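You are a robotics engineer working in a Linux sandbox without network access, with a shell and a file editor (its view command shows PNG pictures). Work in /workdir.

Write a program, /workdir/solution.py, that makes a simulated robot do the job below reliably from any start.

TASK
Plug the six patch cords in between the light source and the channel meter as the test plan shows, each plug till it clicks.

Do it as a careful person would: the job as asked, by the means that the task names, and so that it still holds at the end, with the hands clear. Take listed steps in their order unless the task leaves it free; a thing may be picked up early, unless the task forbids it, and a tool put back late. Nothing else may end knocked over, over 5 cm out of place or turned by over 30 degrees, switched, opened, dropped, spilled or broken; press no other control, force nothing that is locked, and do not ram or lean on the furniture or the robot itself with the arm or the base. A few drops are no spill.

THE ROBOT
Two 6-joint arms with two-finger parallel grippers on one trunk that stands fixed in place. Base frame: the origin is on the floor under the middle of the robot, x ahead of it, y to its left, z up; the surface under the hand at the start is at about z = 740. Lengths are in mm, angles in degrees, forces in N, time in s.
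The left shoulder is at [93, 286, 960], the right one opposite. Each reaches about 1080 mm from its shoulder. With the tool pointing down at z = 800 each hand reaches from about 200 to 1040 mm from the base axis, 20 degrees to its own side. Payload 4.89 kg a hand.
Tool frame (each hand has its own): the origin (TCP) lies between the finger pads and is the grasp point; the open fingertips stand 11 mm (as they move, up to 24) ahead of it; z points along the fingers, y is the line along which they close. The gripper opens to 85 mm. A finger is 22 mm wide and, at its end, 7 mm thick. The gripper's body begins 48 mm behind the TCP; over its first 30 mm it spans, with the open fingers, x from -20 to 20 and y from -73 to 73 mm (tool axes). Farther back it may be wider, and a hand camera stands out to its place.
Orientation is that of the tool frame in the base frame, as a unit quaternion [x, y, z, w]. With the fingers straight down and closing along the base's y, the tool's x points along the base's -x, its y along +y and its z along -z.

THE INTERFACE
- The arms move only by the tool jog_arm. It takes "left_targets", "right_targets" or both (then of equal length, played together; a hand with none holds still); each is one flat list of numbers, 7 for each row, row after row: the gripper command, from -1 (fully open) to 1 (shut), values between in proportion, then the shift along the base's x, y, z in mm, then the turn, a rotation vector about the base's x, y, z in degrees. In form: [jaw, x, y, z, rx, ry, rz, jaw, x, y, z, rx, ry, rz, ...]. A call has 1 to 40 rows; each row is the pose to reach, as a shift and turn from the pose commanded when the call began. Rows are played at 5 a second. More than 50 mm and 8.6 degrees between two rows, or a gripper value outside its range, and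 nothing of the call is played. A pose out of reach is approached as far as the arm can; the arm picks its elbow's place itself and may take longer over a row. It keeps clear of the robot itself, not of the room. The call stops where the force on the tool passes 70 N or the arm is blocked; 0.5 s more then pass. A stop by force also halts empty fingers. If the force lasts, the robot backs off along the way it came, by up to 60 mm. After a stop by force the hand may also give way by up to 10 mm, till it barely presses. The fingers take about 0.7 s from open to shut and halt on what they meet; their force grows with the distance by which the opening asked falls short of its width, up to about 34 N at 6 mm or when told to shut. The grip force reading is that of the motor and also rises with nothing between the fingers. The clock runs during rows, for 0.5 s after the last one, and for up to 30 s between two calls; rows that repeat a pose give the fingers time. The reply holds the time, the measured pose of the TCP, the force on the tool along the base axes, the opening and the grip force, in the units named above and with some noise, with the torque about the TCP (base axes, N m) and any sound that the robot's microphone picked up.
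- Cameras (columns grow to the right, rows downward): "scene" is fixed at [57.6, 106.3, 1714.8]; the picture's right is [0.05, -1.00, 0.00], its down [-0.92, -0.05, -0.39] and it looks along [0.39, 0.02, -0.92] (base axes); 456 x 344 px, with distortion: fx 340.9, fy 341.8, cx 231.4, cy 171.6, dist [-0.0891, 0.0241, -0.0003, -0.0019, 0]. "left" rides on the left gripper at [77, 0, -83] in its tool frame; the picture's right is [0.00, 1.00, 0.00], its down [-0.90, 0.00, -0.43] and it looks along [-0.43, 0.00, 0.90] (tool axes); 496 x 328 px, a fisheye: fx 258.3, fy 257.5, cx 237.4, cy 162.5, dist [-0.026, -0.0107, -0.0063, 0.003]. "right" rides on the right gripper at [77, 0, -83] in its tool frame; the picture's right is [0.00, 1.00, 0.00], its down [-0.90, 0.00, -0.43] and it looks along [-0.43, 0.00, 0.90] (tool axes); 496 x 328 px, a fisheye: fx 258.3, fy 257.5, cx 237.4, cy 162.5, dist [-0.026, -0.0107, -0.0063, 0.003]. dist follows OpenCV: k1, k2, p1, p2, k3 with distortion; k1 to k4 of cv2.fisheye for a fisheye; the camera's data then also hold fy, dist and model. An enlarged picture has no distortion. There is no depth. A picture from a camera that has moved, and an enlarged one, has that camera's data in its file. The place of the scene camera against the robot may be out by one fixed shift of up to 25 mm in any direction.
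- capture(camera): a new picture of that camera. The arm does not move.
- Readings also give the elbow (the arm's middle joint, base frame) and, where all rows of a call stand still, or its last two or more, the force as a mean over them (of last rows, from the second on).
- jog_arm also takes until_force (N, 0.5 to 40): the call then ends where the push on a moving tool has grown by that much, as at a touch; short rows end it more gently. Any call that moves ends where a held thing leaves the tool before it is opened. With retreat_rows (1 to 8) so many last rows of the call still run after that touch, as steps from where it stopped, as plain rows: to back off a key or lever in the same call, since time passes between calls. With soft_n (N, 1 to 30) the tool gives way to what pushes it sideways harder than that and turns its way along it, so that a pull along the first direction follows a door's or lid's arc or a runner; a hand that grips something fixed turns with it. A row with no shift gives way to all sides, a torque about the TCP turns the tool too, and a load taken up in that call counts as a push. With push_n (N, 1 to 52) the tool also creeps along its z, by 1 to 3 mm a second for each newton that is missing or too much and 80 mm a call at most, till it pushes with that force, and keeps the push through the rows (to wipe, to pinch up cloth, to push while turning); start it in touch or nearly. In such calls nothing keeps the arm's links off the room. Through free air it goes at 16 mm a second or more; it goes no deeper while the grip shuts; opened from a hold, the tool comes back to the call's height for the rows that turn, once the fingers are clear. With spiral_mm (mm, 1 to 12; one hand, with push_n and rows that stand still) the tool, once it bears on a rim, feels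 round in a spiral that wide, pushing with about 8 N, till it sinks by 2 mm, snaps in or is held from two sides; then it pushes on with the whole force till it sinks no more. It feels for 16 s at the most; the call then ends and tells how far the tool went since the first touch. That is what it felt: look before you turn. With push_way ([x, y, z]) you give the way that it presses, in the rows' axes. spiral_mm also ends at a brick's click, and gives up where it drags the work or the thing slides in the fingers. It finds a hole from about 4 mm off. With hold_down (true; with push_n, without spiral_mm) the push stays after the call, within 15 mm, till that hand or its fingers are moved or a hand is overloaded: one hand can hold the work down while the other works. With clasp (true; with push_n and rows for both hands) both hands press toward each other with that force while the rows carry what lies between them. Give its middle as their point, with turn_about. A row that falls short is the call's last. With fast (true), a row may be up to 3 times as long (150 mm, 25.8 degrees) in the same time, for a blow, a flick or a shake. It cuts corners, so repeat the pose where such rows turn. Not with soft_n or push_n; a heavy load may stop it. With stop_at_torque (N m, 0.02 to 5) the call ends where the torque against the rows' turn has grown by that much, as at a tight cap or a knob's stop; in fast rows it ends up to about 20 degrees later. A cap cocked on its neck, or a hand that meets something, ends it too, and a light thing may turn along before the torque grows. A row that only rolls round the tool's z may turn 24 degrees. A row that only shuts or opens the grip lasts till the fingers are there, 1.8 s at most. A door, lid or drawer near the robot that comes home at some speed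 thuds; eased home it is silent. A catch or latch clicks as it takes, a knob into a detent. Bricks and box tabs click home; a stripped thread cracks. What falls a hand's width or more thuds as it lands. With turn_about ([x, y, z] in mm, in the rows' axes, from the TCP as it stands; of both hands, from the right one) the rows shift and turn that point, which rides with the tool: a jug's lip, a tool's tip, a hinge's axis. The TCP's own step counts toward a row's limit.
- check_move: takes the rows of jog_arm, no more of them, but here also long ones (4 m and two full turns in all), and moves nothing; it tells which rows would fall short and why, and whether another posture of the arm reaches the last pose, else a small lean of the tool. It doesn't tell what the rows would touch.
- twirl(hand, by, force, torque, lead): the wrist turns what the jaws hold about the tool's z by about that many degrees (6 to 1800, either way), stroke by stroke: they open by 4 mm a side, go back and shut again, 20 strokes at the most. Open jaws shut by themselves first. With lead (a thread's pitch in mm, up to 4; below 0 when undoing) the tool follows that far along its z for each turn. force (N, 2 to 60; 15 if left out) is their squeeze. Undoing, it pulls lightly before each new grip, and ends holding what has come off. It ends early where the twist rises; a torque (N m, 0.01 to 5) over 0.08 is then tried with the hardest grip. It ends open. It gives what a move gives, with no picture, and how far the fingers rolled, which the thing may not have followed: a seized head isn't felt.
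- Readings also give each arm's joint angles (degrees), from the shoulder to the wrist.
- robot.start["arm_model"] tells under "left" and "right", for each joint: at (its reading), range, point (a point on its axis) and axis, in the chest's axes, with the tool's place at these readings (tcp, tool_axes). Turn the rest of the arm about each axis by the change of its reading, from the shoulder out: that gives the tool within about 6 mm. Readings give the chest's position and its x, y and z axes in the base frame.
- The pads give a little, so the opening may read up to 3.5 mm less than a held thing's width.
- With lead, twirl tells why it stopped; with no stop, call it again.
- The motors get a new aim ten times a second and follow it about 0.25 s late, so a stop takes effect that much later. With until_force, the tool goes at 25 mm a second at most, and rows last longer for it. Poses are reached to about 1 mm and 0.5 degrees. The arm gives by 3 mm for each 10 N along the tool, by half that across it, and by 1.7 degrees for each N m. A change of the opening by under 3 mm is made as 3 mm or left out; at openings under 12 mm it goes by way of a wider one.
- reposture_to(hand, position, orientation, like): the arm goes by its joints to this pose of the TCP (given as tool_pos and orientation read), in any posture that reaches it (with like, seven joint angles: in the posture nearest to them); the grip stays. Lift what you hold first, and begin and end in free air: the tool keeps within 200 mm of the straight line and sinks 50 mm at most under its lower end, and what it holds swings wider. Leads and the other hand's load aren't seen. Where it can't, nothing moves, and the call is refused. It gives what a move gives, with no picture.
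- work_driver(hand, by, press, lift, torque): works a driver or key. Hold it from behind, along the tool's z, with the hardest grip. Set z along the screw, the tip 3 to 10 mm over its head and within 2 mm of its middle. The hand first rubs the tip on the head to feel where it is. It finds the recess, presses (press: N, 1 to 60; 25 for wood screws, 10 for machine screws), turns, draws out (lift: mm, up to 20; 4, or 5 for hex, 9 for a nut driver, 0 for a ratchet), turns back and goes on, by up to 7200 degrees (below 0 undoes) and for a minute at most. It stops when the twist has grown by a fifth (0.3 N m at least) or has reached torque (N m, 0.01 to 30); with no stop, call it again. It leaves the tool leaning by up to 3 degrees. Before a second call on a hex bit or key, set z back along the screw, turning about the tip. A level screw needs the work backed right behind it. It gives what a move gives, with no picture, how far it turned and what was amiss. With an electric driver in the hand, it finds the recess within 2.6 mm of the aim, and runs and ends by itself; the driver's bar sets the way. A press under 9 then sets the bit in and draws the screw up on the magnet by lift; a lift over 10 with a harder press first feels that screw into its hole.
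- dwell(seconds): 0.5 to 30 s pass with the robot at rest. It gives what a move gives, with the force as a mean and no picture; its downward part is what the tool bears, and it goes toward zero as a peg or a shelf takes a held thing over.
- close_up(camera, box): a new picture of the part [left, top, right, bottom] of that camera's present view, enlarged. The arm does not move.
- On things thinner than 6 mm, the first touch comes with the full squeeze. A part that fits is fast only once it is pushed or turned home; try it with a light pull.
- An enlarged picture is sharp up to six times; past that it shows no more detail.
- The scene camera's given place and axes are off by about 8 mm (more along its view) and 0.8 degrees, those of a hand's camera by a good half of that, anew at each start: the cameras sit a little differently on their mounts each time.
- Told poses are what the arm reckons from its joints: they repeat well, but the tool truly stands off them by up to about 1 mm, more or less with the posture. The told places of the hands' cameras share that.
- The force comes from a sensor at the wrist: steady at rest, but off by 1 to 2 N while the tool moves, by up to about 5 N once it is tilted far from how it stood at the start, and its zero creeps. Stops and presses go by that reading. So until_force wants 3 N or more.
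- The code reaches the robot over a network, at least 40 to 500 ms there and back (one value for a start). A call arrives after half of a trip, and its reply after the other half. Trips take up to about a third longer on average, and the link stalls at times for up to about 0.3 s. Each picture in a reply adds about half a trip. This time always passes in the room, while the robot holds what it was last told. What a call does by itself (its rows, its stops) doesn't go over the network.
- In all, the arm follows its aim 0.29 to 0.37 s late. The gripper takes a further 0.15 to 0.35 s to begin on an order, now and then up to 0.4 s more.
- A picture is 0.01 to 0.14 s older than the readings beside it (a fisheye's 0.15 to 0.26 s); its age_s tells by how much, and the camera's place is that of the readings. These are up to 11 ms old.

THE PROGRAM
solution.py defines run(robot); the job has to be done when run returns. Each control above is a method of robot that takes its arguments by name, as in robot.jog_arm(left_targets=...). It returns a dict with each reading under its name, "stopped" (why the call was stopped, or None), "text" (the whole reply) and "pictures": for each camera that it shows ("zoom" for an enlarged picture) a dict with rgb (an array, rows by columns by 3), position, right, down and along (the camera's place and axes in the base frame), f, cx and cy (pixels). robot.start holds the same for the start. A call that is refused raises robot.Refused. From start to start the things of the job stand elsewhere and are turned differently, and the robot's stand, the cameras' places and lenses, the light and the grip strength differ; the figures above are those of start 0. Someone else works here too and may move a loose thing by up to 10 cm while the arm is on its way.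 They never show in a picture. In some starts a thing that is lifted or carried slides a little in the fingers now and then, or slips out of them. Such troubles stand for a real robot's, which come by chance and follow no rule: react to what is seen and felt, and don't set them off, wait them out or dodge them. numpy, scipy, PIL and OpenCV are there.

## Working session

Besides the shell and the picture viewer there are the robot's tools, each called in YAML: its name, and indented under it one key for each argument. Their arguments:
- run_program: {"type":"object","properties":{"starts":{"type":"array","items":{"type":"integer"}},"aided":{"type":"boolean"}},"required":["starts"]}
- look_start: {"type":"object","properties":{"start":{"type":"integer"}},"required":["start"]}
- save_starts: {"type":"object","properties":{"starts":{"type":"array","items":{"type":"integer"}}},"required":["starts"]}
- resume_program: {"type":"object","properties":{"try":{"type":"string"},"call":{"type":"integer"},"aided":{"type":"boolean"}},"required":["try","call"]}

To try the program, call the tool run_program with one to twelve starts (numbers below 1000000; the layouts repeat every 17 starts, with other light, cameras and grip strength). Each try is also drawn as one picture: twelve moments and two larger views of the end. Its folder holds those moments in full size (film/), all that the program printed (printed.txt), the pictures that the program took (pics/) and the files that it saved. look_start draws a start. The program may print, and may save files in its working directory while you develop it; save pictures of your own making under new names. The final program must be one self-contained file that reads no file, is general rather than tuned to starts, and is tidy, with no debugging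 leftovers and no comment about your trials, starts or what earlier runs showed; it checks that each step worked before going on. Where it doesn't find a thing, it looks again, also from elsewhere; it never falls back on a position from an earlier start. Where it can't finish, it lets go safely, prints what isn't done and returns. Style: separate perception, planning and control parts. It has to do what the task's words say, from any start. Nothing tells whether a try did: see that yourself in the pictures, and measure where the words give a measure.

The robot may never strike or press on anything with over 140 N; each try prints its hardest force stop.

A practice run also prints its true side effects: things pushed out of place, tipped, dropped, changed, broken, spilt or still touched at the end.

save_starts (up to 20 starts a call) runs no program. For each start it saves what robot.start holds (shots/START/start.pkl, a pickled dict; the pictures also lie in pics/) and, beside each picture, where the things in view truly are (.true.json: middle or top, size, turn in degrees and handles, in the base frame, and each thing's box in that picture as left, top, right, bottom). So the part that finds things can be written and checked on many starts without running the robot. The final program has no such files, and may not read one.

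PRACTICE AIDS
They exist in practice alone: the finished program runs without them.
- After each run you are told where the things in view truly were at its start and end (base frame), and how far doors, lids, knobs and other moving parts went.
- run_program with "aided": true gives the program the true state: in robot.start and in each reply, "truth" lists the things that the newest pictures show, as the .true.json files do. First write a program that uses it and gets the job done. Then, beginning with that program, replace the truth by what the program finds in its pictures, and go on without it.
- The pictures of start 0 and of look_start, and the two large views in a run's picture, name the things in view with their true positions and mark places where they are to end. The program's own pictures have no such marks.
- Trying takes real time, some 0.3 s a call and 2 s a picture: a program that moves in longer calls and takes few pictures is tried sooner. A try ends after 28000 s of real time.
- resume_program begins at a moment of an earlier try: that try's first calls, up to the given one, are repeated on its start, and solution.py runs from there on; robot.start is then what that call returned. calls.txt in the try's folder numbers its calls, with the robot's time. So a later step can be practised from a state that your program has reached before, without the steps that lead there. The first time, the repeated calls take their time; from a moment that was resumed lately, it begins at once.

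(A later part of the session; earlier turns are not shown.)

```bash
cd /workdir && cat src/h_plan.py src/m_arm.py
```

```text
# ----------------------------------------------------------------------------------------------
# Planning
# ----------------------------------------------------------------------------------------------
FINGER_REACH, FINGER_HALF_WIDTH = 23.8, 11.0
WORK_OPENING = 22.0
TILTS = (15.0, 9.0)
GRIP_CLEARANCE, COMB_CLEARANCE, SKIM_CLEARANCE, HOVER_CLEARANCE = 0.9, 4.5, 12.4, 60.0
CASE = grid([0, CASE_DEPTH], [-CASE_WIDTH / 2, CASE_WIDTH / 2], [-SOCKET_HEIGHT, CASE_HEIGHT - SOCKET_HEIGHT])
PLUG_HULL = slab([BOOT_END, TIP_LENGTH], BODY_HALF)


def tool_axes(yaw, tilt):
    """Fingers down and leaning `tilt` forward along the heading `yaw`; the camera is behind them."""
    return turn("ZY", [yaw, -tilt]) @ np.diag([-1.0, 1.0, -1.0])


def grip_at(point, yaw, tilt, clearance=GRIP_CLEARANCE):
    """The tool pose that has `point` between the fingers' ends, these `clearance` above the bench."""
    lean = np.radians(tilt)
    z = BENCH_Z + clearance + FINGER_REACH * np.cos(lean) + FINGER_HALF_WIDTH * abs(np.sin(lean))
    return Pose(point - heading(yaw) * (z - point[2]) * np.tan(lean), tool_axes(yaw, tilt)).at_height(z)


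def grip_on(plug, tilt):
    """The grip that an insertion needs: on the body, with the camera on the cord's side."""
    lifted = max(plug.middle[2] - RESTING_Z, 0.0)
    return grip_at(plug.middle, plug.pose.yaw, tilt + np.clip(plug.pose.pitch, -8, 8), GRIP_CLEARANCE + lifted)


@cache
def hand_points(opening):
    """Points that fill the fingers, their links, the gripper's body and the camera, in tool axes."""
    half = opening / 2
    layers = [(FINGER_REACH, 10, FINGER_HALF_WIDTH, half + 7, 4), (10, -15, 12, half + 17, 6),
              (-15, -35, 20, half + 32, 10), (-35, -78, 20, 68, 12), (-78, -160, 45, 60, 15)]
    parts = [grid(span(-x, x, step), span(-y, y, step), span(back, front, step)) for front, back, x, y, step in layers]
    return np.vstack(parts + [grid(span(50, 100, 15), span(-45, 45, 15), span(-110, -65, 15))])


@dataclass
class Scene:
    """What is known of the bench. A socket is a pair: the panel's index and the place in its row."""
    panels: list = field(default_factory=list)
    plan: dict = field(default_factory=dict)
    plugged: set = field(default_factory=set)
    loose: list = field(default_factory=list)
    chart: Chart = None

    @property
    def middle(self):
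        return np.mean([panel.p for panel in self.panels], axis=0)

    def seat(self, socket):
        return self.panels[socket[0]].nudged([0, SOCKET_Y[socket[1]], 0])

    def sockets(self, colour):
        """The cord's two sockets, the left one first."""
        return sorted((s for s in self.plan if self.plan[s] == colour), key=lambda s: -self.seat(s).p[1])

    def waiting(self, colour):
        return [socket for socket in self.sockets(colour) if socket not in self.plugged]

    def cases(self):
        return [panel(CASE) for panel in self.panels]

    def seated(self):
        return [self.seat(socket)(part) for socket in self.plugged for part in (BODY, BOOT)]

    def collides(self, tool, opening, but=None, loose=True):
        """Whether the hand, come down from above to this pose, meets an instrument or a plug."""
        points = tool(hand_points(opening))
        things = [(panel, CASE, 3.0) for panel in self.panels]
        things += [(self.seat(socket), PLUG_HULL, 2.0) for socket in self.plugged]
        things += [(plug.pose, PLUG_HULL, 0.5) for plug in self.loose
                   if loose and (but is None or np.linalg.norm(plug.middle - but.middle) > 8.0)]
        for pose, corners, margin in things:
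            local = level_pose(*pose.p, pose.yaw).inverse(points)
            if np.any(np.all(local < corners.max(axis=0) + margin, axis=1)
                      & np.all(local[:, :2] > corners.min(axis=0)[:2] - margin, axis=1)):
                return True
        return False

    def room(self, points):
        """How far points lie in front of the nearer of the two panels."""
        return np.min([-panel.inverse(points)[..., 0] for panel in self.panels], axis=0)


def cord_line(one, other):
    """Roughly how a cord comes to lie between two plug poses: a V whose legs leave them straight."""
    roots = [pose([BOOT_END - 35, 0, 0])[:2] for pose in (one, other)]
    chord = roots[1] - roots[0]
    width = np.linalg.norm(chord) + 1e-6
    back = np.array([-abs(chord[1]), chord[0] * np.sign(chord[1])]) / width
    apex = (roots[0] + roots[1]) / 2 + back * np.sqrt(max((CORD_LENGTH - 90) ** 2 - width ** 2, 0)) / 2
    corners = [one.p[:2], roots[0], apex, roots[1], other.p[:2]]
    return np.vstack([np.linspace(a, b, 30) for a, b in zip(corners, corners[1:])])


def pair_up(scene):
    """The socket for each loose plug, such that the ends of a cord do not cross."""
    tasks = []
    for colour in HUES:
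        sockets = scene.waiting(colour)
        plugs = sorted((plug for plug in scene.loose if plug.colour == colour), key=lambda plug: -plug.middle[1])
        if len(plugs) == len(sockets):
            tasks += zip(plugs, sockets)
        elif plugs:
            tasks.append((plugs[0], min(sockets, key=lambda s: np.linalg.norm(scene.seat(s).p - plugs[0].middle))))
    return tasks


def choose_task(scene, hindrance):
    """The plug and socket to do next: the first of the order that lays the fewest cords over waiting plugs."""
    tasks = pair_up(scene)
    if not tasks:
        return None
    middles = np.array([plug.middle[:2] for plug, _ in tasks])
    partners = [next((j for j, (other, _) in enumerate(tasks) if j != i and other.colour == plug.colour), None)
                for i, (plug, _) in enumerate(tasks)]

    def covering(line):
        return ramp(np.linalg.norm(line[:, None] - middles, axis=-1).min(axis=0), 36.0, 16.0)

    joined, alone, strain = [], [], []
    for (plug, socket), partner in zip(tasks, partners):
        joined.append(covering(cord_line(*(scene.seat(s) for s in scene.sockets(plug.colour)))))
        rest = tasks[partner][0] if partner is not None else plug
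        alone.append(covering(cord_line(scene.seat(socket), rest.pose)[:60]))
        strain.append(1.5 * ramp(np.linalg.norm(scene.seat(socket).p - rest.middle), 260.0, 400.0))

    def step_cost(i, left):
        others = [j for j in left if j != i]
        return alone[i][others].sum() + strain[i] if partners[i] in left else joined[i][others].sum()

    @cache
    def least_cost(left):
        return min((step_cost(i, left) + least_cost(left - {i}) for i in left), default=0.0)

    everything = frozenset(range(len(tasks)))
    costs = [step_cost(i, everything) + least_cost(everything - {i}) + hindrance(*tasks[i]) for i in range(len(tasks))]
    dbg("costs", " ".join(f"{p.colour[:2]}{s[0]}{s[1]}:{c:.2f}" for (p, s), c in zip(tasks, costs)))  #DBG
    return tasks[int(np.argmin(costs))]


def finger_zone(opening, step):
    """The patch of bench, about a plug's middle, onto which the fingers come down."""
    return grid(span(-15, 14, step), span(-opening / 2 - 8.5, opening / 2 + 8.5, step))


def plan_approach(scene, view, clutter, plug, grip):
    """Waypoints (tool pose, opening) down to a grip. Cords that cross the way are pushed aside on the last part."""
    def free(offsets, opening):
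        places = np.column_stack([level_pose(*plug.middle, plug.pose.yaw)(offsets)[:, :2],
                                  np.full(len(offsets), plug.pose.yaw)])
        zone = placed(finger_zone(opening, 1.5), places, RESTING_Z + 6.0)
        return view.sample(clutter, zone, outside=1.0).max(axis=1) < 0.5

    def stop(offset, clearance):
        return grip.shifted(turn("z", plug.pose.yaw) @ offset + UP * (clearance - GRIP_CLEARANCE))

    here = np.zeros(3)
    direct = [(stop(here, HOVER_CLEARANCE), WORK_OPENING), (grip, WORK_OPENING)]
    if free(here[None], WORK_OPENING)[0]:
        return direct
    routes = []
    behind = grid(span(-45, -6, 3), [0], [0])
    for offset in behind[free(behind, WORK_OPENING)][-2:-1]:
        stops = [(offset, HOVER_CLEARANCE), (offset, COMB_CLEARANCE), ([18, 0, 0], COMB_CLEARANCE), (here, COMB_CLEARANCE)]
        routes.append((-0.5 * offset[0], [(stop(*s), WORK_OPENING) for s in stops]))
    around = grid(span(-42, 42, 3), span(-42, 42, 3), [0])
    for offset in around[free(around, 2.0)]:
        stops = [(offset, HOVER_CLEARANCE), (offset, SKIM_CLEARANCE), (here, SKIM_CLEARANCE)]
        routes.append((np.hypot(1.5 * offset[0], offset[1]),
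                       [(stop(*s), 0.0) for s in stops] + [(stop(here, SKIM_CLEARANCE), WORK_OPENING)]))
    for _, route in sorted(routes, key=lambda route: route[0])[:60]:
        if not any(scene.collides(tool, opening, plug) for tool, opening in route):
            return route + direct[1:]
    return direct


def landing_costs(scene, places, but):
    """How ill each (x, y, yaw) suits as a new place for a plug's middle: cords, instruments and edges count."""
    taken = np.max(list(scene.chart.layers.values()), axis=0)
    if but is not None:
        taken = taken * (np.linalg.norm(scene.chart.cells[..., :2] - but.middle[:2], axis=-1) > 18.0)
    crowd = scene.chart.read(taken, placed(grid(span(-30, 30, 3), span(-27, 27, 3)), places, BENCH_Z)).mean(axis=1)
    middles = placed(np.zeros((1, 2)), places, BENCH_Z)[:, 0]
    room = scene.room(middles)
    return (12 * crowd + 4 * ramp(room, 85, 40) + 3 * ramp(room, 150, 260) + 3 * ramp(middles[:, 0], 420, 330)
            + 4 * ramp(np.abs(middles[:, 1] - scene.middle[1]), 300, 360) + 2 * ramp(np.abs(wrap(places[:, 2])), 30, 130))


def plan_landing(scene, plug):
    """A free place nearby, square to the robot, to lay a plug down on."""
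    places = grid(span(-160, 160, 10), span(-160, 160, 10), [0]) + [*plug.middle[:2], 0]
    costs = landing_costs(scene, places, plug) + np.linalg.norm(places[:, :2] - plug.middle[:2], axis=1) / 150
    for socket in set(scene.sockets(plug.colour)) & scene.plugged:
        costs += 5 * ramp(np.linalg.norm(places[:, :2] - scene.seat(socket).p[:2], axis=1), 300, 380)
    return level_pose(*places[np.argmin(costs), :2], RESTING_Z, 0.0).nudged(-PLUG_MIDDLE)


def plan_drags(scene, colour, plug):
    """Ways to draw a plug into the open by its cord, best first: the grip on the cord and the shift."""
    anchors = [scene.seat(s) for s in scene.sockets(colour) if s in scene.plugged]
    if plug is not None:
        places, lengths = scene.chart.trace(colour, plug.pose([BOOT_END - 3, 0, 0]))
        places, lengths = places[lengths < 170], lengths[lengths < 170]
    else:
        ends = anchors + [other.pose for other in scene.loose if other.colour == colour]
        cells = scene.chart.cells[scene.chart.layers[colour] > 0.8]
        if not ends and not len(cells):
            return []
        start = ends[0]([BOOT_END - 3, 0, 0]) if ends else cells[np.argmin(cells[:, 0])]
        places, lengths = scene.chart.trace(colour, start)
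        places, lengths = places[lengths > 120] + [0, 0, 180], CORD_LENGTH - lengths[lengths > 120]
    others = np.max([layer for name, layer in scene.chart.layers.items() if name != colour], axis=0)
    crossed = scene.chart.read(others, placed(grid(span(-14, 14, 1.5), span(-12, 12, 1.5)), places, BENCH_Z))
    pulls = grid(np.arange(-180, 180, 15), [40, 60, 80, 100, 125, 150])
    shifts = np.array([heading(yaw) * length for yaw, length in pulls])
    drags = []
    for place, length, crossing in zip(places, lengths, crossed.max(axis=1, initial=0.0)):
        point = np.append(place[:2], BENCH_Z + 1.5)
        yaw = (place[2] + 90) % 180 - 90
        grips = [grip_at(point, yaw, tilt, -1.0) for tilt in (0.0, 10.0)]
        grip = next((grip for grip in grips if not scene.collides(grip, 14.0)), None)
        if grip is None:
            continue
        # The plug follows the fingers on a leash, and turns toward them as it goes.
        middle = plug.middle if plug is not None else point - heading(place[2]) * length
        leash = middle - (point + shifts)
        distance = np.linalg.norm(leash[:, :2], axis=1)
        ends = point + shifts + leash * np.minimum((length + 27) / distance, 1.0)[:, None]
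        costs = landing_costs(scene, np.column_stack([ends[:, :2], np.degrees(np.arctan2(leash[:, 1], leash[:, 0]))]), plug)
        costs += 3 * ramp(distance - length - 27, 35, 0) + 3 * ramp(np.abs(wrap(pulls[:, 0] - place[2])), 50, 120)
        costs += 9 * (scene.room(point + shifts) < 75) + 9 * (scene.room(point + shifts) > 290)
        for anchor in anchors:
            costs += 9 * (np.linalg.norm(point + shifts - anchor([BOOT_END, 0, 0]), axis=1) > CORD_LENGTH - length - 50)
        best = np.argmin(costs + pulls[:, 1] / 200)
        drags.append((costs[best] + pulls[best, 1] / 200 + 4 * crossing + length / 80, grip, shifts[best]))
    return [(grip, shift) for _, grip, shift in sorted(drags, key=lambda drag: drag[0])]


# ----------------------------------------------------------------------------------------------
# Control: one arm
# ----------------------------------------------------------------------------------------------
FULL_OPENING = 85.0


class Arm:
    """Keeps track of one arm's commanded and measured state, moves it and takes its pictures."""

    def __init__(self, robot, side):
        self.robot, self.side = robot, side
        self.note(robot.start)
        self.aim = self.pose
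        self.jaw = self.opening
        self.lens = robot.start["pictures"][side]
        self.camera = self.pose.inverse @ View(self.lens).told
        self.mount = IDENTITY

    def note(self, reply):
        side = self.side
        self.pose = Pose(np.array(reply[f"{side}_tool_pos"], float),
                         Rotation.from_quat(reply[f"{side}_orientation"]).as_matrix())
        self.force = np.array(reply.get(f"{side}_mean force", reply[f"{side}_wrist_force"]), float)
        self.opening = float(reply[f"{side}_opening"])
        self.heard = str(reply.get("heard") or "")
        self.stopped = reply.get("stopped")

    def rows(self, poses):
        jaw = float(np.clip(1 - 2 * self.jaw / FULL_OPENING, -1, 1))
        return [float(value) for pose in poses for value in
                (jaw, *(pose.p - self.aim.p), *Rotation.from_matrix(pose.R @ self.aim.R.T).as_rotvec(degrees=True))]

    def reaches(self, *targets):
        reply = self.robot.check_move(**{f"{self.side}_targets": self.rows(targets)})
        return "fall short" not in reply["text"]

    def move(self, *targets, step=45.0, rest=0, jaw=None, **options):
        """Go through the poses in straight lines. Returns False if the move was stopped on its way."""
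        if jaw is not None:
            self.jaw = jaw
        poses, last = [], self.aim
        for target in targets or [self.aim]:
            twist = Rotation.from_matrix(target.R @ last.R.T).as_rotvec()
            count = max(1, int(np.ceil(max(np.linalg.norm(target.p - last.p) / step,
                                           np.degrees(np.linalg.norm(twist)) / 8.0))))
            poses += [Pose(last.p + (target.p - last.p) * k / count,
                           Rotation.from_rotvec(twist * k / count).as_matrix() @ last.R) for k in range(1, count + 1)]
            last = target
        poses += [last] * rest
        heard = ""
        for first in range(0, len(poses), 40):
            part = poses[first:first + 40]
            self.note(self.robot.jog_arm(**{f"{self.side}_targets": self.rows(part)}, **options))
            self.heard = heard = heard + self.heard
            if self.stopped:
                self.aim = self.halt_on([self.aim] + part) if "row's line" in self.stopped else self.pose
                break
            self.aim = self.pose if "push_n" in options else part[-1]
        astray = Rotation.from_matrix(self.pose.R @ self.aim.R.T).magnitude()
        if np.linalg.norm(self.pose.p - self.aim.p) > 12.0 or np.degrees(astray) > 4.0:
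            self.aim = self.pose
            return False
        return not self.stopped

    def feel(self, *targets, limit=7.0, step=8.0, rest=0):
        """Like `move`, but slowly, and it ends at a touch or where a cord comes taut."""
        return self.move(*targets, step=step, rest=rest, until_force=limit)

    def grip(self, opening):
        self.move(jaw=opening, rest=2)

    def halt_on(self, poses):
        """After a stop the commanded pose lies on the rows' line, as far along as the tool got."""
        best = self.pose
        nearest = 3.0
        for a, b in zip(poses, poses[1:]):
            line = b.p - a.p
            share = np.clip((self.pose.p - a.p) @ line / max(line @ line, 1e-9), 0, 1)
            distance = np.linalg.norm(a.p + share * line - self.pose.p)
            if distance < nearest:
                nearest = distance
                best = Pose(a.p + share * line, a.R if np.allclose(a.R, b.R) else self.pose.R)
        return best

    def viewpoint(self, target, yaw, dip, distance, raised=0.0):
        """The tool pose whose camera sees `target` from that heading and dip, `raised` above the picture's middle."""
        lean = np.degrees(np.arccos(self.camera.R[2, 2]))
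        axes = tool_axes(yaw, 90.0 - dip - lean + raised)
        sight = heading(yaw) * np.cos(np.radians(dip)) - UP * np.sin(np.radians(dip))
        return Pose(np.asarray(target, float) - sight * distance - axes @ (self.camera @ self.mount).p, axes)

    def look(self, points, margin=4):
        """An enlarged picture of the part of the view that holds the points."""
        lens = View(self.lens)
        pixels = lens.pixels((self.pose @ self.camera @ self.mount).inverse(points))
        low, high = pixels.min(axis=0) - margin, pixels.max(axis=0) + margin
        half = np.minimum(np.maximum((high - low) / 2, 41), lens.size / 2 - 1)
        middle = np.clip((low + high) / 2, half, lens.size - 1 - half)
        box = [int(round(v)) for v in (*(middle - half), *(middle + half))]
        return View(self.robot.close_up(camera=self.side, box=box)["pictures"]["zoom"], self.mount)
```

```bash
cd /workdir && cat src/n_job.py dev/tail.py dev/lib.py dev/show.py dev/calls.py
```

```text
# ----------------------------------------------------------------------------------------------
# Control: the job
# ----------------------------------------------------------------------------------------------
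TILT = 15.0
FINGER_REACH, FINGER_HALF_WIDTH = 23.8, 11.0
PARKED = {"left": Pose(np.array([420.0, 540.0, 1090.0]), tool_axes(0, 0)),
          "right": Pose(np.array([420.0, -540.0, 1090.0]), tool_axes(0, 0))}
CASE = grid([0, CASE_DEPTH], [-CASE_WIDTH / 2, CASE_WIDTH / 2], [-SOCKET_HEIGHT, CASE_HEIGHT - SOCKET_HEIGHT])


def grip_on(plug, tilt, clearance=0.9, at=-16.0):
    sin, cos = np.sin(np.radians(tilt)), np.cos(np.radians(tilt))
    above = clearance + FINGER_REACH * cos + FINGER_HALF_WIDTH * abs(sin) - 5.5
    return Pose(plug([at, 0, 0]) + UP * above - heading(plug.yaw) * above * sin / cos, tool_axes(plug.yaw, tilt))


def seat(panel, socket, gap=0.0):
    return panel.nudged([-gap, SOCKET_Y[socket], 0, 0, 0, 0])


class Job:
    def __init__(self, robot):
        self.robot = robot
        self.arms = {side: Arm(robot, side) for side in PARKED}
        self.arm = None
        self.panels = []
        self.plugged = {}

    def use(self, side):
        if self.arm is not self.arms[side]:
            if self.arm:
                self.arm.move(PARKED[self.arm.side])
            self.arm = self.arms[side]
        return self.arm

    def survey(self):
        self.arms["right"].move(PARKED["right"])
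        arm = self.use("left")
        middle = np.array([590, 40, BENCH_Z + SOCKET_HEIGHT])
        arm.move(arm.viewpoint(middle, 0, 48, 400, 5), rest=1)
        views = [arm.look(middle + grid([-110, 110], [y - 130, y + 130], [0])) for y in (-240, 0, 240)]
        rows = sorted(find_rows(views, middle, (130, 290), 2), key=lambda row: -row[0].p[1])
        for side, (panel, _) in zip(("left", "right"), rows):
            arm, views = self.use(side), []
            for yaw, dip, distance in [(0, 62, 230), (35, 45, 230), (20, 28, 240), (-20, 28, 240), (-35, 45, 230),
                                       (0, 40, 200)]:
                arm.move(arm.viewpoint(panel.p, panel.yaw + yaw, dip, distance, 4), rest=1)
                views.append(arm.look(panel(grid([-8, 8], [-112, 112], [-15, 15]))))
            arm.mount, panel, error = calibrate(views, panel)
            dbg("cal", side, arm.mount.p, panel.p, panel.yaw, error)  #DBG
            self.panels.append(panel)
            arm.move(arm.aim.shifted(UP * 100))

    def shown(self, view):
        mask = np.ones(view.size[::-1], np.uint8)
        solids = [panel(CASE * 1.02) for panel in self.panels]
        solids += [seat(self.panels[i], k)(BODY * 1.2) for i, k in self.plugged]
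        for solid in solids:
            cv2.fillConvexPoly(mask, cv2.convexHull(np.rint(view.project(solid)).astype(np.int32)), 0)
        return mask

    def overview(self):
        arm, plugs = self.arm, []
        middle = np.mean([panel.p for panel in self.panels], axis=0) * [1, 1, 0] + [-125, 0, BENCH_Z]
        sides = (250, 0, -250) if arm.pose.p[1] > middle[1] else (-250, 0, 250)
        for y in sides:
            arm.move(arm.viewpoint(middle + [0, y, 0], 0, 84, 490, 14))
            view = arm.look(middle + grid([-190, 190], [y - 180, y + 180], [0]), 0)
            shown = self.shown(view)
            plugs += [plug for colour in HUES for plug in find_plugs(view, colour, shown)]
        plugs = [plug for plug in distinct(plugs) if plug.score > 0.4]
        dbg("overview", " ".join(f"{p.colour[:2]}{p.score:.2f}({p.middle[0]:.0f},{p.middle[1]:.0f},{p.pose.yaw:.0f})" for p in plugs))  #DBG
        return plugs

    def pick(self, plug):
        arm, colour = self.arm, plug.colour
        around = grid([-55, 25], [-20, 20], [0])
        arm.move(arm.viewpoint(plug.middle, plug.pose.yaw, 78, 210, 22), jaw=22, rest=1)
        above = arm.look(plug.pose(around))
        pose, share = refine_plug([above], colour, plug.pose, [5, 5, 0, 0, 0, 10])
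        dbg("above", pose.p, pose.yaw, share)  #DBG
        grip = grip_on(pose, TILT)
        arm.move(Pose(np.append(grip.p[:2], arm.aim.p[2]), grip.R), grip.shifted(UP * 45), rest=1)
        behind = arm.look(pose(around))
        pose, share = refine_plug([behind], colour, pose, [5, 5, 0, 0, 0, 10])
        both, share2 = refine_plug([above, behind], colour, pose, [3, 3, 3, 10, 10, 10])
        dbg("behind", pose.p, pose.yaw, share, "both", both.p, euler(both), share2)  #DBG
        grip = grip_on(pose, TILT)
        arm.move(grip.shifted(UP * 12), step=20)
        arm.move(grip, step=3, rest=2, until_force=8)
        dbg("down", arm.pose.p - grip.p, arm.force, arm.stopped)  #DBG
        arm.move(jaw=0, rest=2)
        view = arm.look(pose(grid([-48, 14], [-8, 8], [-5, 5])))
        flat, share = refine_plug([view], colour, pose, [3, 3, 0, 0, 0, 3])
        free, share2 = refine_plug([view], colour, flat, [3, 1, 3, 0.5, 10, 1], (1.2, 0.6))
        self.held = arm.pose.inverse @ flat
        dbg("gripped", arm.opening, arm.force, (pose.inverse @ flat).p, share, "free", (flat.inverse @ free).p, euler(flat.inverse @ free), share2)  #DBG
        arm.move(arm.aim.shifted(UP * 20), step=10)
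        return arm.opening > 9

    def insert(self, colour, index, socket):
        arm = self.arm
        tool = lambda gap, rise: (seat(self.panels[index], socket, TIP_LENGTH + gap) @ self.held.inverse).shifted(UP * rise)
        high = tool(70, 68)
        arm.move(Pose(np.append(arm.aim.p[:2], high.p[2]), arm.aim.R), high, tool(14, 68), step=25, rest=1)
        dbg("carried", arm.opening, arm.force, arm.heard, arm.stopped)  #DBG
        first = int(np.clip(socket - 1, 0, 3))
        panel = self.panels[index]
        view = arm.look(panel(grid([0], SOCKET_Y[[first, first + 2]] + [15, -15], [-12, 12])))
        new, count = refine_panel([view], panel, [3, 3, 2, 0, 0, 2])
        dbg("panel", (panel.inverse @ new).p, new.yaw - panel.yaw, new.p[2], count)  #DBG
        self.panels[index] = new
        arm.move(tool(12, 0), step=12, rest=2)
        view = arm.look((arm.pose @ self.held)(grid([-46, 30], [-8, 8], [-5, 8])))
        flat = arm.pose @ self.held
        free, share = refine_plug([view], colour, flat, [3, 1, 3, 0.5, 10, 1], (1.2, 0.6))
        seen, count = refine_panel([view], new, [0, 3, 3, 0, 0, 0], (0.8, 0.5))
        dbg("inhand", (flat.inverse @ free).p, euler(flat.inverse @ free), share, "socket", (new.inverse @ seen).p, count, arm.force)  #DBG
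        depth = lambda: (seat(self.panels[index], socket).inverse @ arm.pose @ self.held).p
        arm.move(tool(2, 0), step=5, rest=2)
        zero = arm.force
        dbg("start", depth())  #DBG
        arm.move(tool(-3, 0), step=0.8, rest=2, until_force=6)
        dbg("enter", depth(), arm.force - zero, arm.stopped)  #DBG
        if arm.stopped:
            arm.look((arm.pose @ self.held)(grid([-46, 30], [-8, 8], [-5, 8])))
            arm.move(tool(2, 0), step=2)
            arm.move(step=1, rest=6, push_n=8, spiral_mm=3, push_way=[float(v) for v in self.panels[index].R[:, 0]])
            dbg("spiral", depth(), arm.force - zero, arm.stopped, arm.heard)  #DBG
        for gap in np.arange(-5, -15, -1.0):
            if arm.heard:
                break
            arm.move(tool(gap, 0), step=2, rest=2)
            dbg("  push", gap, depth(), arm.force - zero, arm.heard)  #DBG
        clicked = "snap" in arm.heard
        arm.move(tool(-11, 0), rest=1)
        arm.move(jaw=22, rest=1)
        arm.move(arm.aim.shifted(UP * 30 - self.panels[index].R[:, 0] * 6), arm.aim.shifted(UP * 70 - self.panels[index].R[:, 0] * 20), step=20)
        arm.look(seat(self.panels[index], socket)(grid([-46, 10], [-20, 20], [0])))
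        return clicked

    def work(self):
        self.survey()
        plan = {"aqua": (0, 2), "green": (4, 1), "blue": (5, 4), "violet": (3, 5), "yellow": (1, 0), "orange": (2, 3)}
        for colour, sockets in plan.items():
            for _ in range(2):
                todo = [(i, k) for i, k in enumerate(sockets) if (i, k) not in self.plugged]
                plugs = sorted([p for p in self.overview() if p.colour == colour][:len(todo)], key=lambda p: -p.middle[1])
                pairs = list(zip(plugs, todo))
                if not pairs:
                    break
                plug, (i, k) = min(pairs, key=lambda pair: np.linalg.norm(pair[0].middle - seat(self.panels[pair[1][0]], pair[1][1]).p))
                self.use("left" if plug.middle[1] > self.panels[0].p[1] - 130 else "right")
                dbg("=====", colour, i, k, self.arm.side)  #DBG
                if self.pick(plug) and self.insert(colour, i, k):
                    self.plugged[i, k] = colour
                self.arm.move(self.arm.aim.shifted(UP * 100), jaw=22)
        self.overview()
        print("plugged", len(self.plugged))


def run(robot):
    Job(robot).work()


# ---- development only
import pickle, time, traceback
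_LOG = []
_CALLS = []
def euler(pose): return Rotation.from_matrix(pose.R).as_euler("ZYX", degrees=True)
def _fmt(a):
    if isinstance(a, np.ndarray): return "[" + " ".join(f"{v:.2f}" for v in a.ravel()) + "]"
    if isinstance(a, (float, np.floating)): return f"{a:.2f}"
    return str(a)[:400]
def dbg(*args): _LOG.append(f"{len(_CALLS):4d} " + " ".join(_fmt(a) for a in args))
class _Recorder:
    def __init__(self, robot): self._robot = robot; self.start = robot.start; self.Refused = robot.Refused
    def __getattr__(self, name):
        def call(**kw):
            t = time.time(); reply = getattr(self._robot, name)(**kw)
            slim = {k: v for k, v in reply.items() if k != "pictures"}
            slim["pictures"] = {c: {k: v for k, v in p.items() if k != "rgb"} for c, p in reply.get("pictures", {}).items()}
            _CALLS.append((name, kw, slim, time.time() - t))
            return reply
        return call
_run = run
def run(robot):
    t = time.time()
    try: _run(_Recorder(robot))
    except Exception: _LOG.append(traceback.format_exc()); print(traceback.format_exc()[-600:])
    finally:
        open("log.txt", "w").write("\n".join(_LOG) + "\n")
        pickle.dump((robot.start, _CALLS), open("rec.pkl", "wb"))
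        print(f"real {time.time() - t:.0f} s, in calls {sum(c[3] for c in _CALLS):.0f} s")
import glob,json,pickle,sys,time,os,re
for _f in sorted(glob.glob('/workdir/src/*.py')): exec(compile(open(_f).read(),_f,'exec'))
np.set_printoptions(precision=2,suppress=True,linewidth=200)
def pic(path):
    path=re.sub(r'\.(png|json)$','',path)
    d=json.load(open(path+'.json')); d['rgb']=cv2.imread(path+'.png')[...,::-1].copy(); return d
def zooms(run): return sorted(glob.glob(f'/workdir/runs/{run}/pics/*zoom.png'))
def save(path,rgb,s=1):
    if rgb.dtype!=np.uint8: rgb=np.clip(rgb*255,0,255).astype(np.uint8)
    if s!=1: rgb=cv2.resize(rgb,None,fx=s,fy=s,interpolation=cv2.INTER_CUBIC)
    cv2.imwrite(path,rgb[...,::-1] if rgb.ndim==3 else rgb)
def sheet(ims,path,cols=4,s=1,labels=None):
    from mont import mont
    ims=[np.clip(i*255,0,255).astype(np.uint8) if i.dtype!=np.uint8 else i for i in ims]
    ims=[np.ascontiguousarray(i[...,::-1]) if i.ndim==3 else cv2.cvtColor(i,cv2.COLOR_GRAY2BGR) for i in ims]
    mont(ims,path,cols,s,labels)
def dots(im,px,col,r=1,s=1):
    for u in np.asarray(px).reshape(-1,2):
        if np.all(np.isfinite(u)) and np.abs(u).max()<5000: cv2.circle(im,(int(round(((u[0]+.5)*s-.5)*16)),int(round(((u[1]+.5)*s-.5)*16))),int(r*16),col,-1,cv2.LINE_AA,4)
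    return im
def ortho(v,pose,w,h,res):
    """pose: x -> image up, y -> image left"""
    i,j=np.meshgrid(np.arange(w),np.arange(h))
    P=pose(np.stack([(h/2-j)*res,(w/2-i)*res,0*i],-1)); uv=v.project(P).astype(np.float32)
    return cv2.remap(v.picture['rgb'],uv[...,0],uv[...,1],cv2.INTER_CUBIC)
class Rec:
    def __init__(s,run):
        s.run=run; s.start,s.calls=pickle.load(open(f'/workdir/runs/{run}/rec.pkl','rb'))
        s.idx=[i for i,c in enumerate(s.calls,1) if c[0]=='close_up']; s.files=zooms(run)
        s.files.sort(key=lambda f:int(os.path.basename(f).split('_')[0]))
        s.log=open(f'/workdir/runs/{run}/log.txt').read().split('\n')
    def pic(s,i):
        p=dict(s.calls[i-1][2]['pictures']['zoom'])
        k=s.idx.index(i)
        if k>=len(s.files): return None
        f=s.files[k]
        p['rgb']=cv2.imread(f)[...,::-1].copy(); return p
    def show(s,ids,cols=4,scale=0.75,path='/workdir/v/a.png'):
        ids=[i for i in ids if i in s.idx and s.pic(i) is not None]
        sheet([s.pic(i)['rgb'] for i in ids],path,cols,scale,[str(i) for i in ids])
import sys; sys.path.insert(0,'/workdir/dev'); exec(open('/workdir/dev/lib.py').read())
if os.path.exists('/workdir/v/a.png'): os.remove('/workdir/v/a.png')
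r=Rec(sys.argv[1]); ids=[]
for a in sys.argv[4:]:
    ids+=list(range(int(a.split('-')[0]),int(a.split('-')[-1])+1))
r.show(ids,int(sys.argv[2]),float(sys.argv[3]))
print(len(r.idx),len(r.files),[i for i in r.idx if r.pic(i) is None][:30])
import sys,pickle,numpy as np,re
run=sys.argv[1]; a=int(sys.argv[2]) if len(sys.argv)>2 else 1; b=int(sys.argv[3]) if len(sys.argv)>3 else 10**6
only=len(sys.argv)>4
start,calls=pickle.load(open(f'/workdir/runs/{run}/rec.pkl','rb'))
for i,(name,kw,r,dt) in enumerate(calls,1):
    if not a<=i<=b: continue
    side='left' if 'left_targets' in kw or kw.get('camera')=='left' or kw.get('hand')=='left' else 'right'
    note=' '.join(f'{k}={str(r[k])[:110]}' for k in r if r[k] and ('short' in k or k in('stopped','heard')))
    if only and (not note or 'as much as' in note): continue
    if name=='close_up': print(i,'zoom',kw['box']); continue
    t=kw.get(side+'_targets',[])
    print(i,name[:3],side[0],len(t)//7,np.round(t[-7:],1).tolist() if len(t) else '',{k:v for k,v in kw.items() if 'targets' not in k} or '',r.get(side+'_tool_pos'),r.get(side+'_wrist_force'),r.get(side+'_opening'),note,f'{dt:.0f}s')
```

View /workdir/start0/pics/000_scene.png

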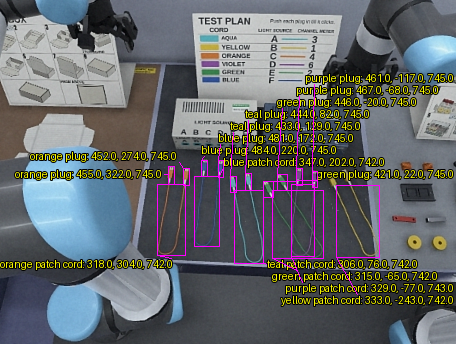

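```bash
cd /workdir && ls runs/006_start18 runs/006_start18/pics runs/010_start0 | head -70; cat runs/010_start0/log.txt | head -60; python3 dev/calls.py 010_start0 1 60
```

```text
runs/006_start18:
calls.txt
film
film.png
log.pkl
pics
printed.txt
solution.py

runs/006_start18/pics:
000_left.json
000_left.png
000_right.json
000_right.png
000_scene.json
000_scene.png
003_right.json
003_right.png
005_zoom.json
005_zoom.png
006_zoom.json
006_zoom.png
008_right.json
008_right.png
009_zoom.json
009_zoom.png
012_right.json
012_right.png
013_zoom.json
013_zoom.png
015_right.json
015_right.png
016_zoom.json
016_zoom.png
019_right.json
019_right.png
020_zoom.json
020_zoom.png
027_left.json
027_left.png
028_zoom.json
028_zoom.png
029_zoom.json
029_zoom.png
031_left.json
031_left.png
032_zoom.json
032_zoom.png
035_left.json
035_left.png
036_zoom.json
036_zoom.png
038_left.json
038_left.png
039_zoom.json
039_zoom.png

runs/010_start0:
calls.txt
film
film.png
log.txt
pics
printed.txt
rec.pkl
solution.py
  17 cal left [1.45 -0.64 -3.13] [542.66 187.78 784.35] 0.41 0.12
  31 cal right [-0.80 -5.35 4.75] [533.90 -76.96 784.48] -1.73 0.12
  38 overview vi1.00(468,-67,-8) ye1.00(465,-219,20) or1.00(455,322,-2) ye1.00(448,-174,20) gr1.00(440,-21,28) bl1.00(484,221,-2) vi1.00(457,-118,-4) aq1.00(433,131,14) bl1.00(481,173,-2) or1.00(452,273,-2) aq1.00(444,84,12) gr1.00(421,23,22) ye0.54(242,-288,-180) or0.49(509,-408,-36) bl0.49(360,486,142) bl0.49(381,482,18) aq0.44(395,125,-180)
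  39 ===== aqua 1 2 left
  41 above [458.80 85.04 745.50] 12.75 0.85
  43 behind [458.38 84.79 745.50] 12.73 0.92 both [458.94 84.99 745.02] [12.76 -0.59 0.41] 0.82
  45 down [-0.22 -0.10 0.46] [-1.01 -0.16 0.38] None
  47 gripped 13.70 [-1.08 0.21 0.34] [-0.17 -0.42 0.00] 0.65 free [0.62 0.01 -0.33] [0.02 -1.05 0.22] 0.64
  49 carried 13.70 [-2.20 0.10 -0.60]  None
  50 panel [-1.80 -1.37 0.30] -0.13 784.78 101
  52 inhand [1.21 0.00 -0.46] [0.11 -1.09 0.34] 0.65 socket [0.00 -0.26 -0.19] 24 [-1.64 -0.20 -0.60]
  53 start [-13.32 0.51 -0.39]
  54 enter [-10.41 0.40 0.01] [0.61 -0.36 0.29] stopped in row 6 (left hand): the force on the tool changed by as much as was asked; the commanded pose now lies on the row's line, as far along as the tool got
  57 spiral [-5.33 -0.14 0.28] [-6.30 -0.25 2.31] stopped in row 7 (left hand): it sank and bears again, or is held from two sides; the commanded pose is now the measured one 
  58   push -5.00 [-5.20 -0.12 0.30] [3.02 -2.99 -1.19] 
  59   push -6.00 [-5.14 -0.23 0.25] [0.70 -1.44 0.08] 
  60   push -7.00 [-5.19 -0.23 0.31] [-2.44 -0.79 0.63] 
  61   push -8.00 [-5.13 -0.18 0.36] [-5.11 -0.47 1.01] 
  62   push -9.00 [-5.22 -0.18 0.38] [-8.00 -0.11 1.41] 
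  63   push -10.00 [-5.16 -0.18 0.43] [-10.87 0.31 1.77] 
  64   push -11.00 [-5.01 -0.21 0.39] [-13.49 0.60 1.99] 
  65   push -12.00 [-2.56 -0.38 -0.07] [-11.61 0.42 1.52] 
  66   push -13.00 [-2.16 -0.35 -0.07] [-10.19 -1.70 1.41] 
  67   push -14.00 [-2.10 -0.32 -0.01] [-13.48 0.81 2.13] 
  78 overview ye1.00(448,-176,20) vi1.00(460,-115,-8) bl1.00(482,171,-4) ye1.00(466,-221,20) or1.00(452,274,-2) aq1.00(432,132,12) or1.00(455,322,-2) bl1.00(483,223,-2) gr1.00(445,-18,28) gr1.00(419,25,24) vi1.00(464,-71,-8) aq0.60(530,-49,-180) aq0.60(532,-67,-180) ye0.55(245,-289,-178) or0.54(510,-408,2) aq0.48(407,-43,-150) aq0.47(391,123,-176) aq0.43(427,-53,150) ye0.40(414,-187,16) ye0.40(430,-232,16)
  79 ===== aqua 1 2 right
  81 above [515.24 -52.05 745.50] 178.09 0.12
  83 behind [514.21 -52.56 745.50] 178.19 0.11 both [514.17 -52.91 751.08] [179.27 -7.24 -19.23] 0.07
  86 down [-52.39 -63.05 134.96] [0.10 0.60 1.70] None
  88 gripped 0.00 [0.36 0.62 1.44] [5.08 -0.96 0.00] 0.09 free [1.63 0.02 0.50] [0.01 -1.98 -0.01] 0.10
  96 overview bl1.00(482,222,-2) ye1.00(470,-218,20) bl1.00(482,173,-2) ye1.00(453,-173,20) gr1.00(446,-18,28) vi1.00(461,-116,-6) aq1.00(433,131,14) or1.00(454,321,-2) vi1.00(468,-68,-8) gr1.00(420,23,22) or1.00(452,273,-2) aq0.63(532,-45,-178) aq0.59(531,-68,178) ye0.55(248,-287,-178) or0.52(517,-404,-38) bl0.49(360,485,144) bl0.48(381,481,20) aq0.46(410,-40,-150)
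  96 ===== green 1 1 right
  98 above [460.04 -11.92 745.50] 28.15 0.91
 100 behind [460.03 -11.85 745.50] 28.16 0.93 both [459.99 -11.92 745.53] [28.13 0.72 -0.21] 0.92
 102 down [-0.21 0.28 0.36] [1.59 -0.40 -0.48] None
 104 gripped 13.70 [1.68 -0.35 -0.15] [-0.20 1.18 0.00] 0.63 free [1.44 0.02 -0.89] [-0.02 -0.93 -0.08] 0.67
 106 carried 0.00 [1.70 -0.10 -1.10]  stopped in row 5 (right hand): the held thing left the tool; the commanded pose is now the measured one
 107 panel [1.02 0.21 -0.01] -0.48 784.78 62
 109 inhand [-0.02 0.49 1.15] [0.08 -0.90 -0.01] 0.02 socket [0.00 -0.33 -0.38] 10 [0.69 0.04 -0.11]
 110 start [-13.14 0.02 0.32]
 111 enter [-8.26 0.42 0.12] [0.71 0.29 -0.20] None
 112   push -5.00 [-6.26 0.60 0.52] [0.51 0.33 0.05] 
 113   push -6.00 [-5.27 0.74 0.32] [0.59 0.78 0.40] 
 114   push -7.00 [-4.36 0.58 0.12] [0.23 0.91 0.18] 
 115   push -8.00 [-3.37 0.82 0.12] [0.03 0.88 0.29] 
 116   push -9.00 [-2.26 0.76 0.22] [0.10 0.54 0.07] 
 117   push -10.00 [-1.24 0.10 0.22] [-0.21 0.72 0.06] 
 118   push -11.00 [-0.24 0.14 0.12] [-0.36 0.81 0.34] 
 119   push -12.00 [0.86 0.19 0.32] [0.13 0.93 0.15] 
 120   push -13.00 [1.96 0.23 0.12] [-0.14 0.58 0.01] 
 121   push -14.00 [2.85 0.47 0.22] [-0.75 0.79 0.38] 
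 132 overview bl1.00(481,173,-2) ye1.00(465,-221,20) gr1.00(450,-15,24) vi1.00(464,-71,-8) vi1.00(462,-116,-6) ye1.00(449,-175,20) bl1.00(483,221,-2) or1.00(454,322,-2) aq1.00(432,129,12) or1.00(452,274,-2) gr1.00(420,23,22) aq0.61(529,-48,-178) aq0.60(532,-68,178) ye0.57(246,-291,-172) or0.53(510,-408,4) bl0.49(362,485,142) bl0.48(382,482,18)
 132 ===== green 1 1 right
 134 above [468.87 -6.10 745.50] 23.09 0.75
 136 behind [468.72 -6.19 745.50] 23.13 0.93 both [468.53 -6.25 745.62] [23.13 0.62 0.13] 0.92
 138 down [0.33 -0.09 0.26] [0.38 0.31 0.23] None
 140 gripped 13.70 [0.37 0.40 0.35] [-0.56 0.44 0.00] 0.63 free [1.71 0.03 -1.05] [-0.01 -1.18 0.07] 0.65
 142 carried 13.70 [1.20 0.20 -0.60]  None
 143 panel [0.74 1.52 -0.73] 0.67 784.05 86
 145 inhand [2.77 0.24 -1.43] [-0.08 -1.17 0.23] 0.66 socket [0.00 0.02 0.47] 24 [0.96 0.04 -0.45]
1 jog r 10 [-1.0, -124.8, -406.0, 9.4, 0.0, 0.0, -0.1]  [419.4, -540.2, 1089.8] [1.6, 0.1, 0.5] 85.2  2s
2 jog l 11 [-1.0, -203.2, -382.4, -68.6, 0.1, -21.5, 0.0]  [424.2, 40.2, 1032.9] [-2.4, 0.7, -0.5] 85.2  2s
3 zoom [20, 76, 182, 188]
4 zoom [136, 77, 337, 188]
5 zoom [290, 77, 452, 188]
6 jog l 6 [-1.0, 100.4, 145.0, -118.9, 0.0, 15.0, 0.0]  [524.6, 185.1, 914.2] [-1.6, -0.7, -0.2] 85.2  2s
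7 zoom [109, 106, 365, 188]
8 jog l 6 [-1.0, -26.1, -33.8, -12.1, 5.2, -16.5, 34.7]  [498.7, 151.2, 902.0] [-1.7, 0.2, 0.1] 85.2  1s
9 zoom [107, 67, 331, 204]
10 jog l 4 [-1.0, -45.0, -0.2, -17.6, 7.9, -15.1, -14.9]  [453.6, 151.1, 884.2] [-4.7, 0.8, -1.7] 85.2  1s
11 zoom [107, 100, 341, 182]
12 jog l 6 [-1.0, 0.0, 67.9, 0.0, 0.0, 0.0, -40.0]  [453.2, 219.1, 884.7] [-5.4, 0.4, -2.1] 85.2  1s
13 zoom [133, 100, 366, 182]
14 jog l 4 [-1.0, 45.0, -0.2, 17.6, 7.9, 15.1, -14.9]  [498.6, 218.8, 901.7] [-3.6, -0.3, -1.2] 85.2  1s
15 zoom [143, 68, 367, 205]
16 jog l 6 [-1.0, 2.4, -33.7, -24.9, -1.5, -4.8, 35.0]  [500.9, 185.0, 876.9] [-4.0, 0.7, -0.7] 85.2  1s
17 zoom [93, 106, 380, 188]
18 jog l 3 [-1.0, 0.0, 0.0, 100.0, 0.0, 0.0, 0.0]  [500.8, 185.4, 976.9] [-4.0, 1.0, -1.6] 85.2  1s
19 jog l 9 [-1.0, -81.2, 354.9, 113.2, 0.0, 28.5, 0.0]  [419.4, 539.2, 1089.8] [-0.2, -0.9, 0.2] 85.2  1s
20 jog r 13 [-1.0, 92.5, 460.5, -176.1, -0.1, -6.5, -2.0]  [512.2, -79.4, 913.6] [0.7, -0.6, 0.6] 85.2  2s
21 zoom [109, 106, 366, 188]
22 jog r 6 [-1.0, -27.3, -33.1, -12.2, 4.6, -16.6, 34.7]  [485.7, -112.3, 901.7] [1.5, 0.9, -0.4] 85.2  1s
23 zoom [107, 67, 331, 204]
24 jog r 4 [-1.0, -45.0, 1.5, -17.7, 7.3, -15.4, -14.9]  [440.2, -111.4, 883.5] [1.8, 0.2, -0.7] 85.2  1s
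25 zoom [109, 101, 343, 183]
26 jog r 6 [-1.0, 2.5, 68.1, 0.0, -0.0, 0.0, -40.0]  [443.0, -43.0, 884.0] [1.6, -0.8, -2.9] 85.2  1s
27 zoom [133, 100, 367, 182]
28 jog r 4 [-1.0, 45.1, -1.7, 17.7, 8.4, 14.8, -14.9]  [488.5, -44.7, 902.3] [0.2, -0.7, -1.6] 85.2  1s
29 zoom [143, 67, 367, 204]
30 jog r 6 [-1.0, 1.0, -34.0, -24.9, -1.7, -4.8, 35.0]  [488.9, -78.8, 877.0] [0.9, 0.0, -0.5] 85.2  1s
31 zoom [94, 105, 382, 187]
32 jog r 3 [-1.0, 0.0, 0.0, 100.0, 0.0, 0.0, 0.0]  [488.7, -78.8, 976.8] [1.0, 0.0, -2.0] 85.2  1s
33 jog r 5 [-1.0, -55.2, -114.9, 166.5, 0.6, 34.0, 1.9]  [433.6, -193.6, 1142.7] [1.4, 0.6, -0.4] 85.2  1s
34 zoom [143, 10, 329, 191]
35 jog r 6 [-1.0, 0.0, 250.0, 0.0, -0.0, 0.0, 0.0]  [433.7, 57.0, 1142.9] [1.5, -0.1, 0.6] 85.2  1s
36 zoom [145, 11, 330, 191]
37 jog r 6 [-1.0, 0.0, 250.0, 0.0, 0.0, 0.0, -0.0]  [433.1, 283.4, 1141.9] [1.2, 0.2, 0.2] 85.2  1s
38 zoom [155, 9, 340, 191]
39 jog r 19 [-1.0, -13.1, -823.4, -51.9, -0.2, -5.3, -0.0]  [418.8, -538.8, 1090.0] [1.3, 0.1, -0.5] 85.2  3s
40 jog l 13 [0.5, 70.8, -448.1, -212.6, 0.9, -8.4, 12.0]  [490.6, 92.1, 877.6] [-2.2, 0.3, -0.4] 22.3  2s
41 zoom [195, 14, 277, 115]
42 jog l 5 [0.5, -53.1, -11.7, -65.7, 1.4, -6.4, 0.7]  [437.2, 80.3, 812.0] [-1.7, 0.1, -0.1] 22.3  1s
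43 zoom [193, 99, 275, 204]
44 jog l 2 [0.5, -0.4, -0.2, -33.0, 0.0, 0.0, -0.0]  [437.1, 80.0, 779.2] [-2.1, -0.2, 0.0] 22.3  1s
45 jog l 6 [0.5, 0.0, 0.0, -12.0, -0.0, -0.0, -0.0] {'until_force': 8} [437.0, 79.9, 767.2] [-1.1, -0.1, 0.4] 22.3  1s
46 jog l 3 [1.0, 0.0, 0.0, 0.0, 0.0, 0.0, 0.0]  [437.0, 79.8, 767.3] [-1.1, 0.2, 0.4] 13.7  2s
47 zoom [192, 152, 274, 252]
48 jog l 2 [1.0, 0.0, 0.0, 20.0, 0.0, 0.0, 0.0]  [437.1, 79.5, 787.0] [-2.1, -0.5, -1.1] 13.7  2s
49 jog l 14 [1.0, 50.4, -137.3, 87.5, 0.3, 0.2, -14.3]  [487.9, -57.3, 874.3] [-2.2, 0.1, -0.6] 13.7  8s
50 zoom [165, 137, 301, 219]
51 jog l 8 [1.0, 0.2, -1.3, -67.7, 0.0, -0.0, -0.1]  [488.1, -58.2, 806.7] [-1.5, -0.1, -0.7] 13.7  6s
52 zoom [191, 156, 273, 268]
53 jog l 5 [1.0, 10.0, -0.3, 0.0, 0.0, 0.0, 0.0]  [497.6, -58.4, 806.2] [-2.3, 0.2, -0.5] 13.7  3s
54 jog l 9 [1.0, 5.0, -0.2, 0.0, 0.0, 0.0, 0.0] {'until_force': 6} [500.5, -58.6, 806.6] [-1.6, -0.4, -0.3] 13.7 stopped=stopped in row 6 (left hand): the force on the tool changed by as much as was asked; the commanded pose now li 3s
55 zoom [191, 156, 273, 268]
56 jog l 2 [1.0, -2.7, 0.1, 0.0, 0.0, 0.0, 0.0]  [498.1, -58.8, 806.8] [-1.8, -0.7, -0.9] 13.7  2s
57 jog l 7 [1.0, 0.0, 0.0, 0.0, 0.0, 0.0, 0.0] {'push_n': 8, 'spiral_mm': 3, 'push_way': [0.9994763824408298, -0.03235677584358109, 0.0]} [506.1, -59.4, 807.4] [-1.7, -1.1, -0.7] 13.7 stopped=stopped in row 7 (left hand): it sank and bears again, or is held from two sides; the commanded pose is now th 16s
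58 jog l 3 [1.0, -1.3, 0.3, -0.8, -1.0, -1.4, 0.6]  [505.6, -59.2, 806.8] [1.4, -3.8, -2.3] 13.7  3s
59 jog l 3 [1.0, 1.0, -0.0, 0.0, 0.0, 0.0, 0.0]  [505.7, -59.4, 806.8] [-1.8, -1.2, -0.2] 13.7  1s
60 jog l 3 [1.0, 1.0, -0.0, 0.0, 0.0, 0.0, 0.0]  [505.7, -59.4, 806.9] [-4.7, -1.1, -0.1] 13.7  2s
```

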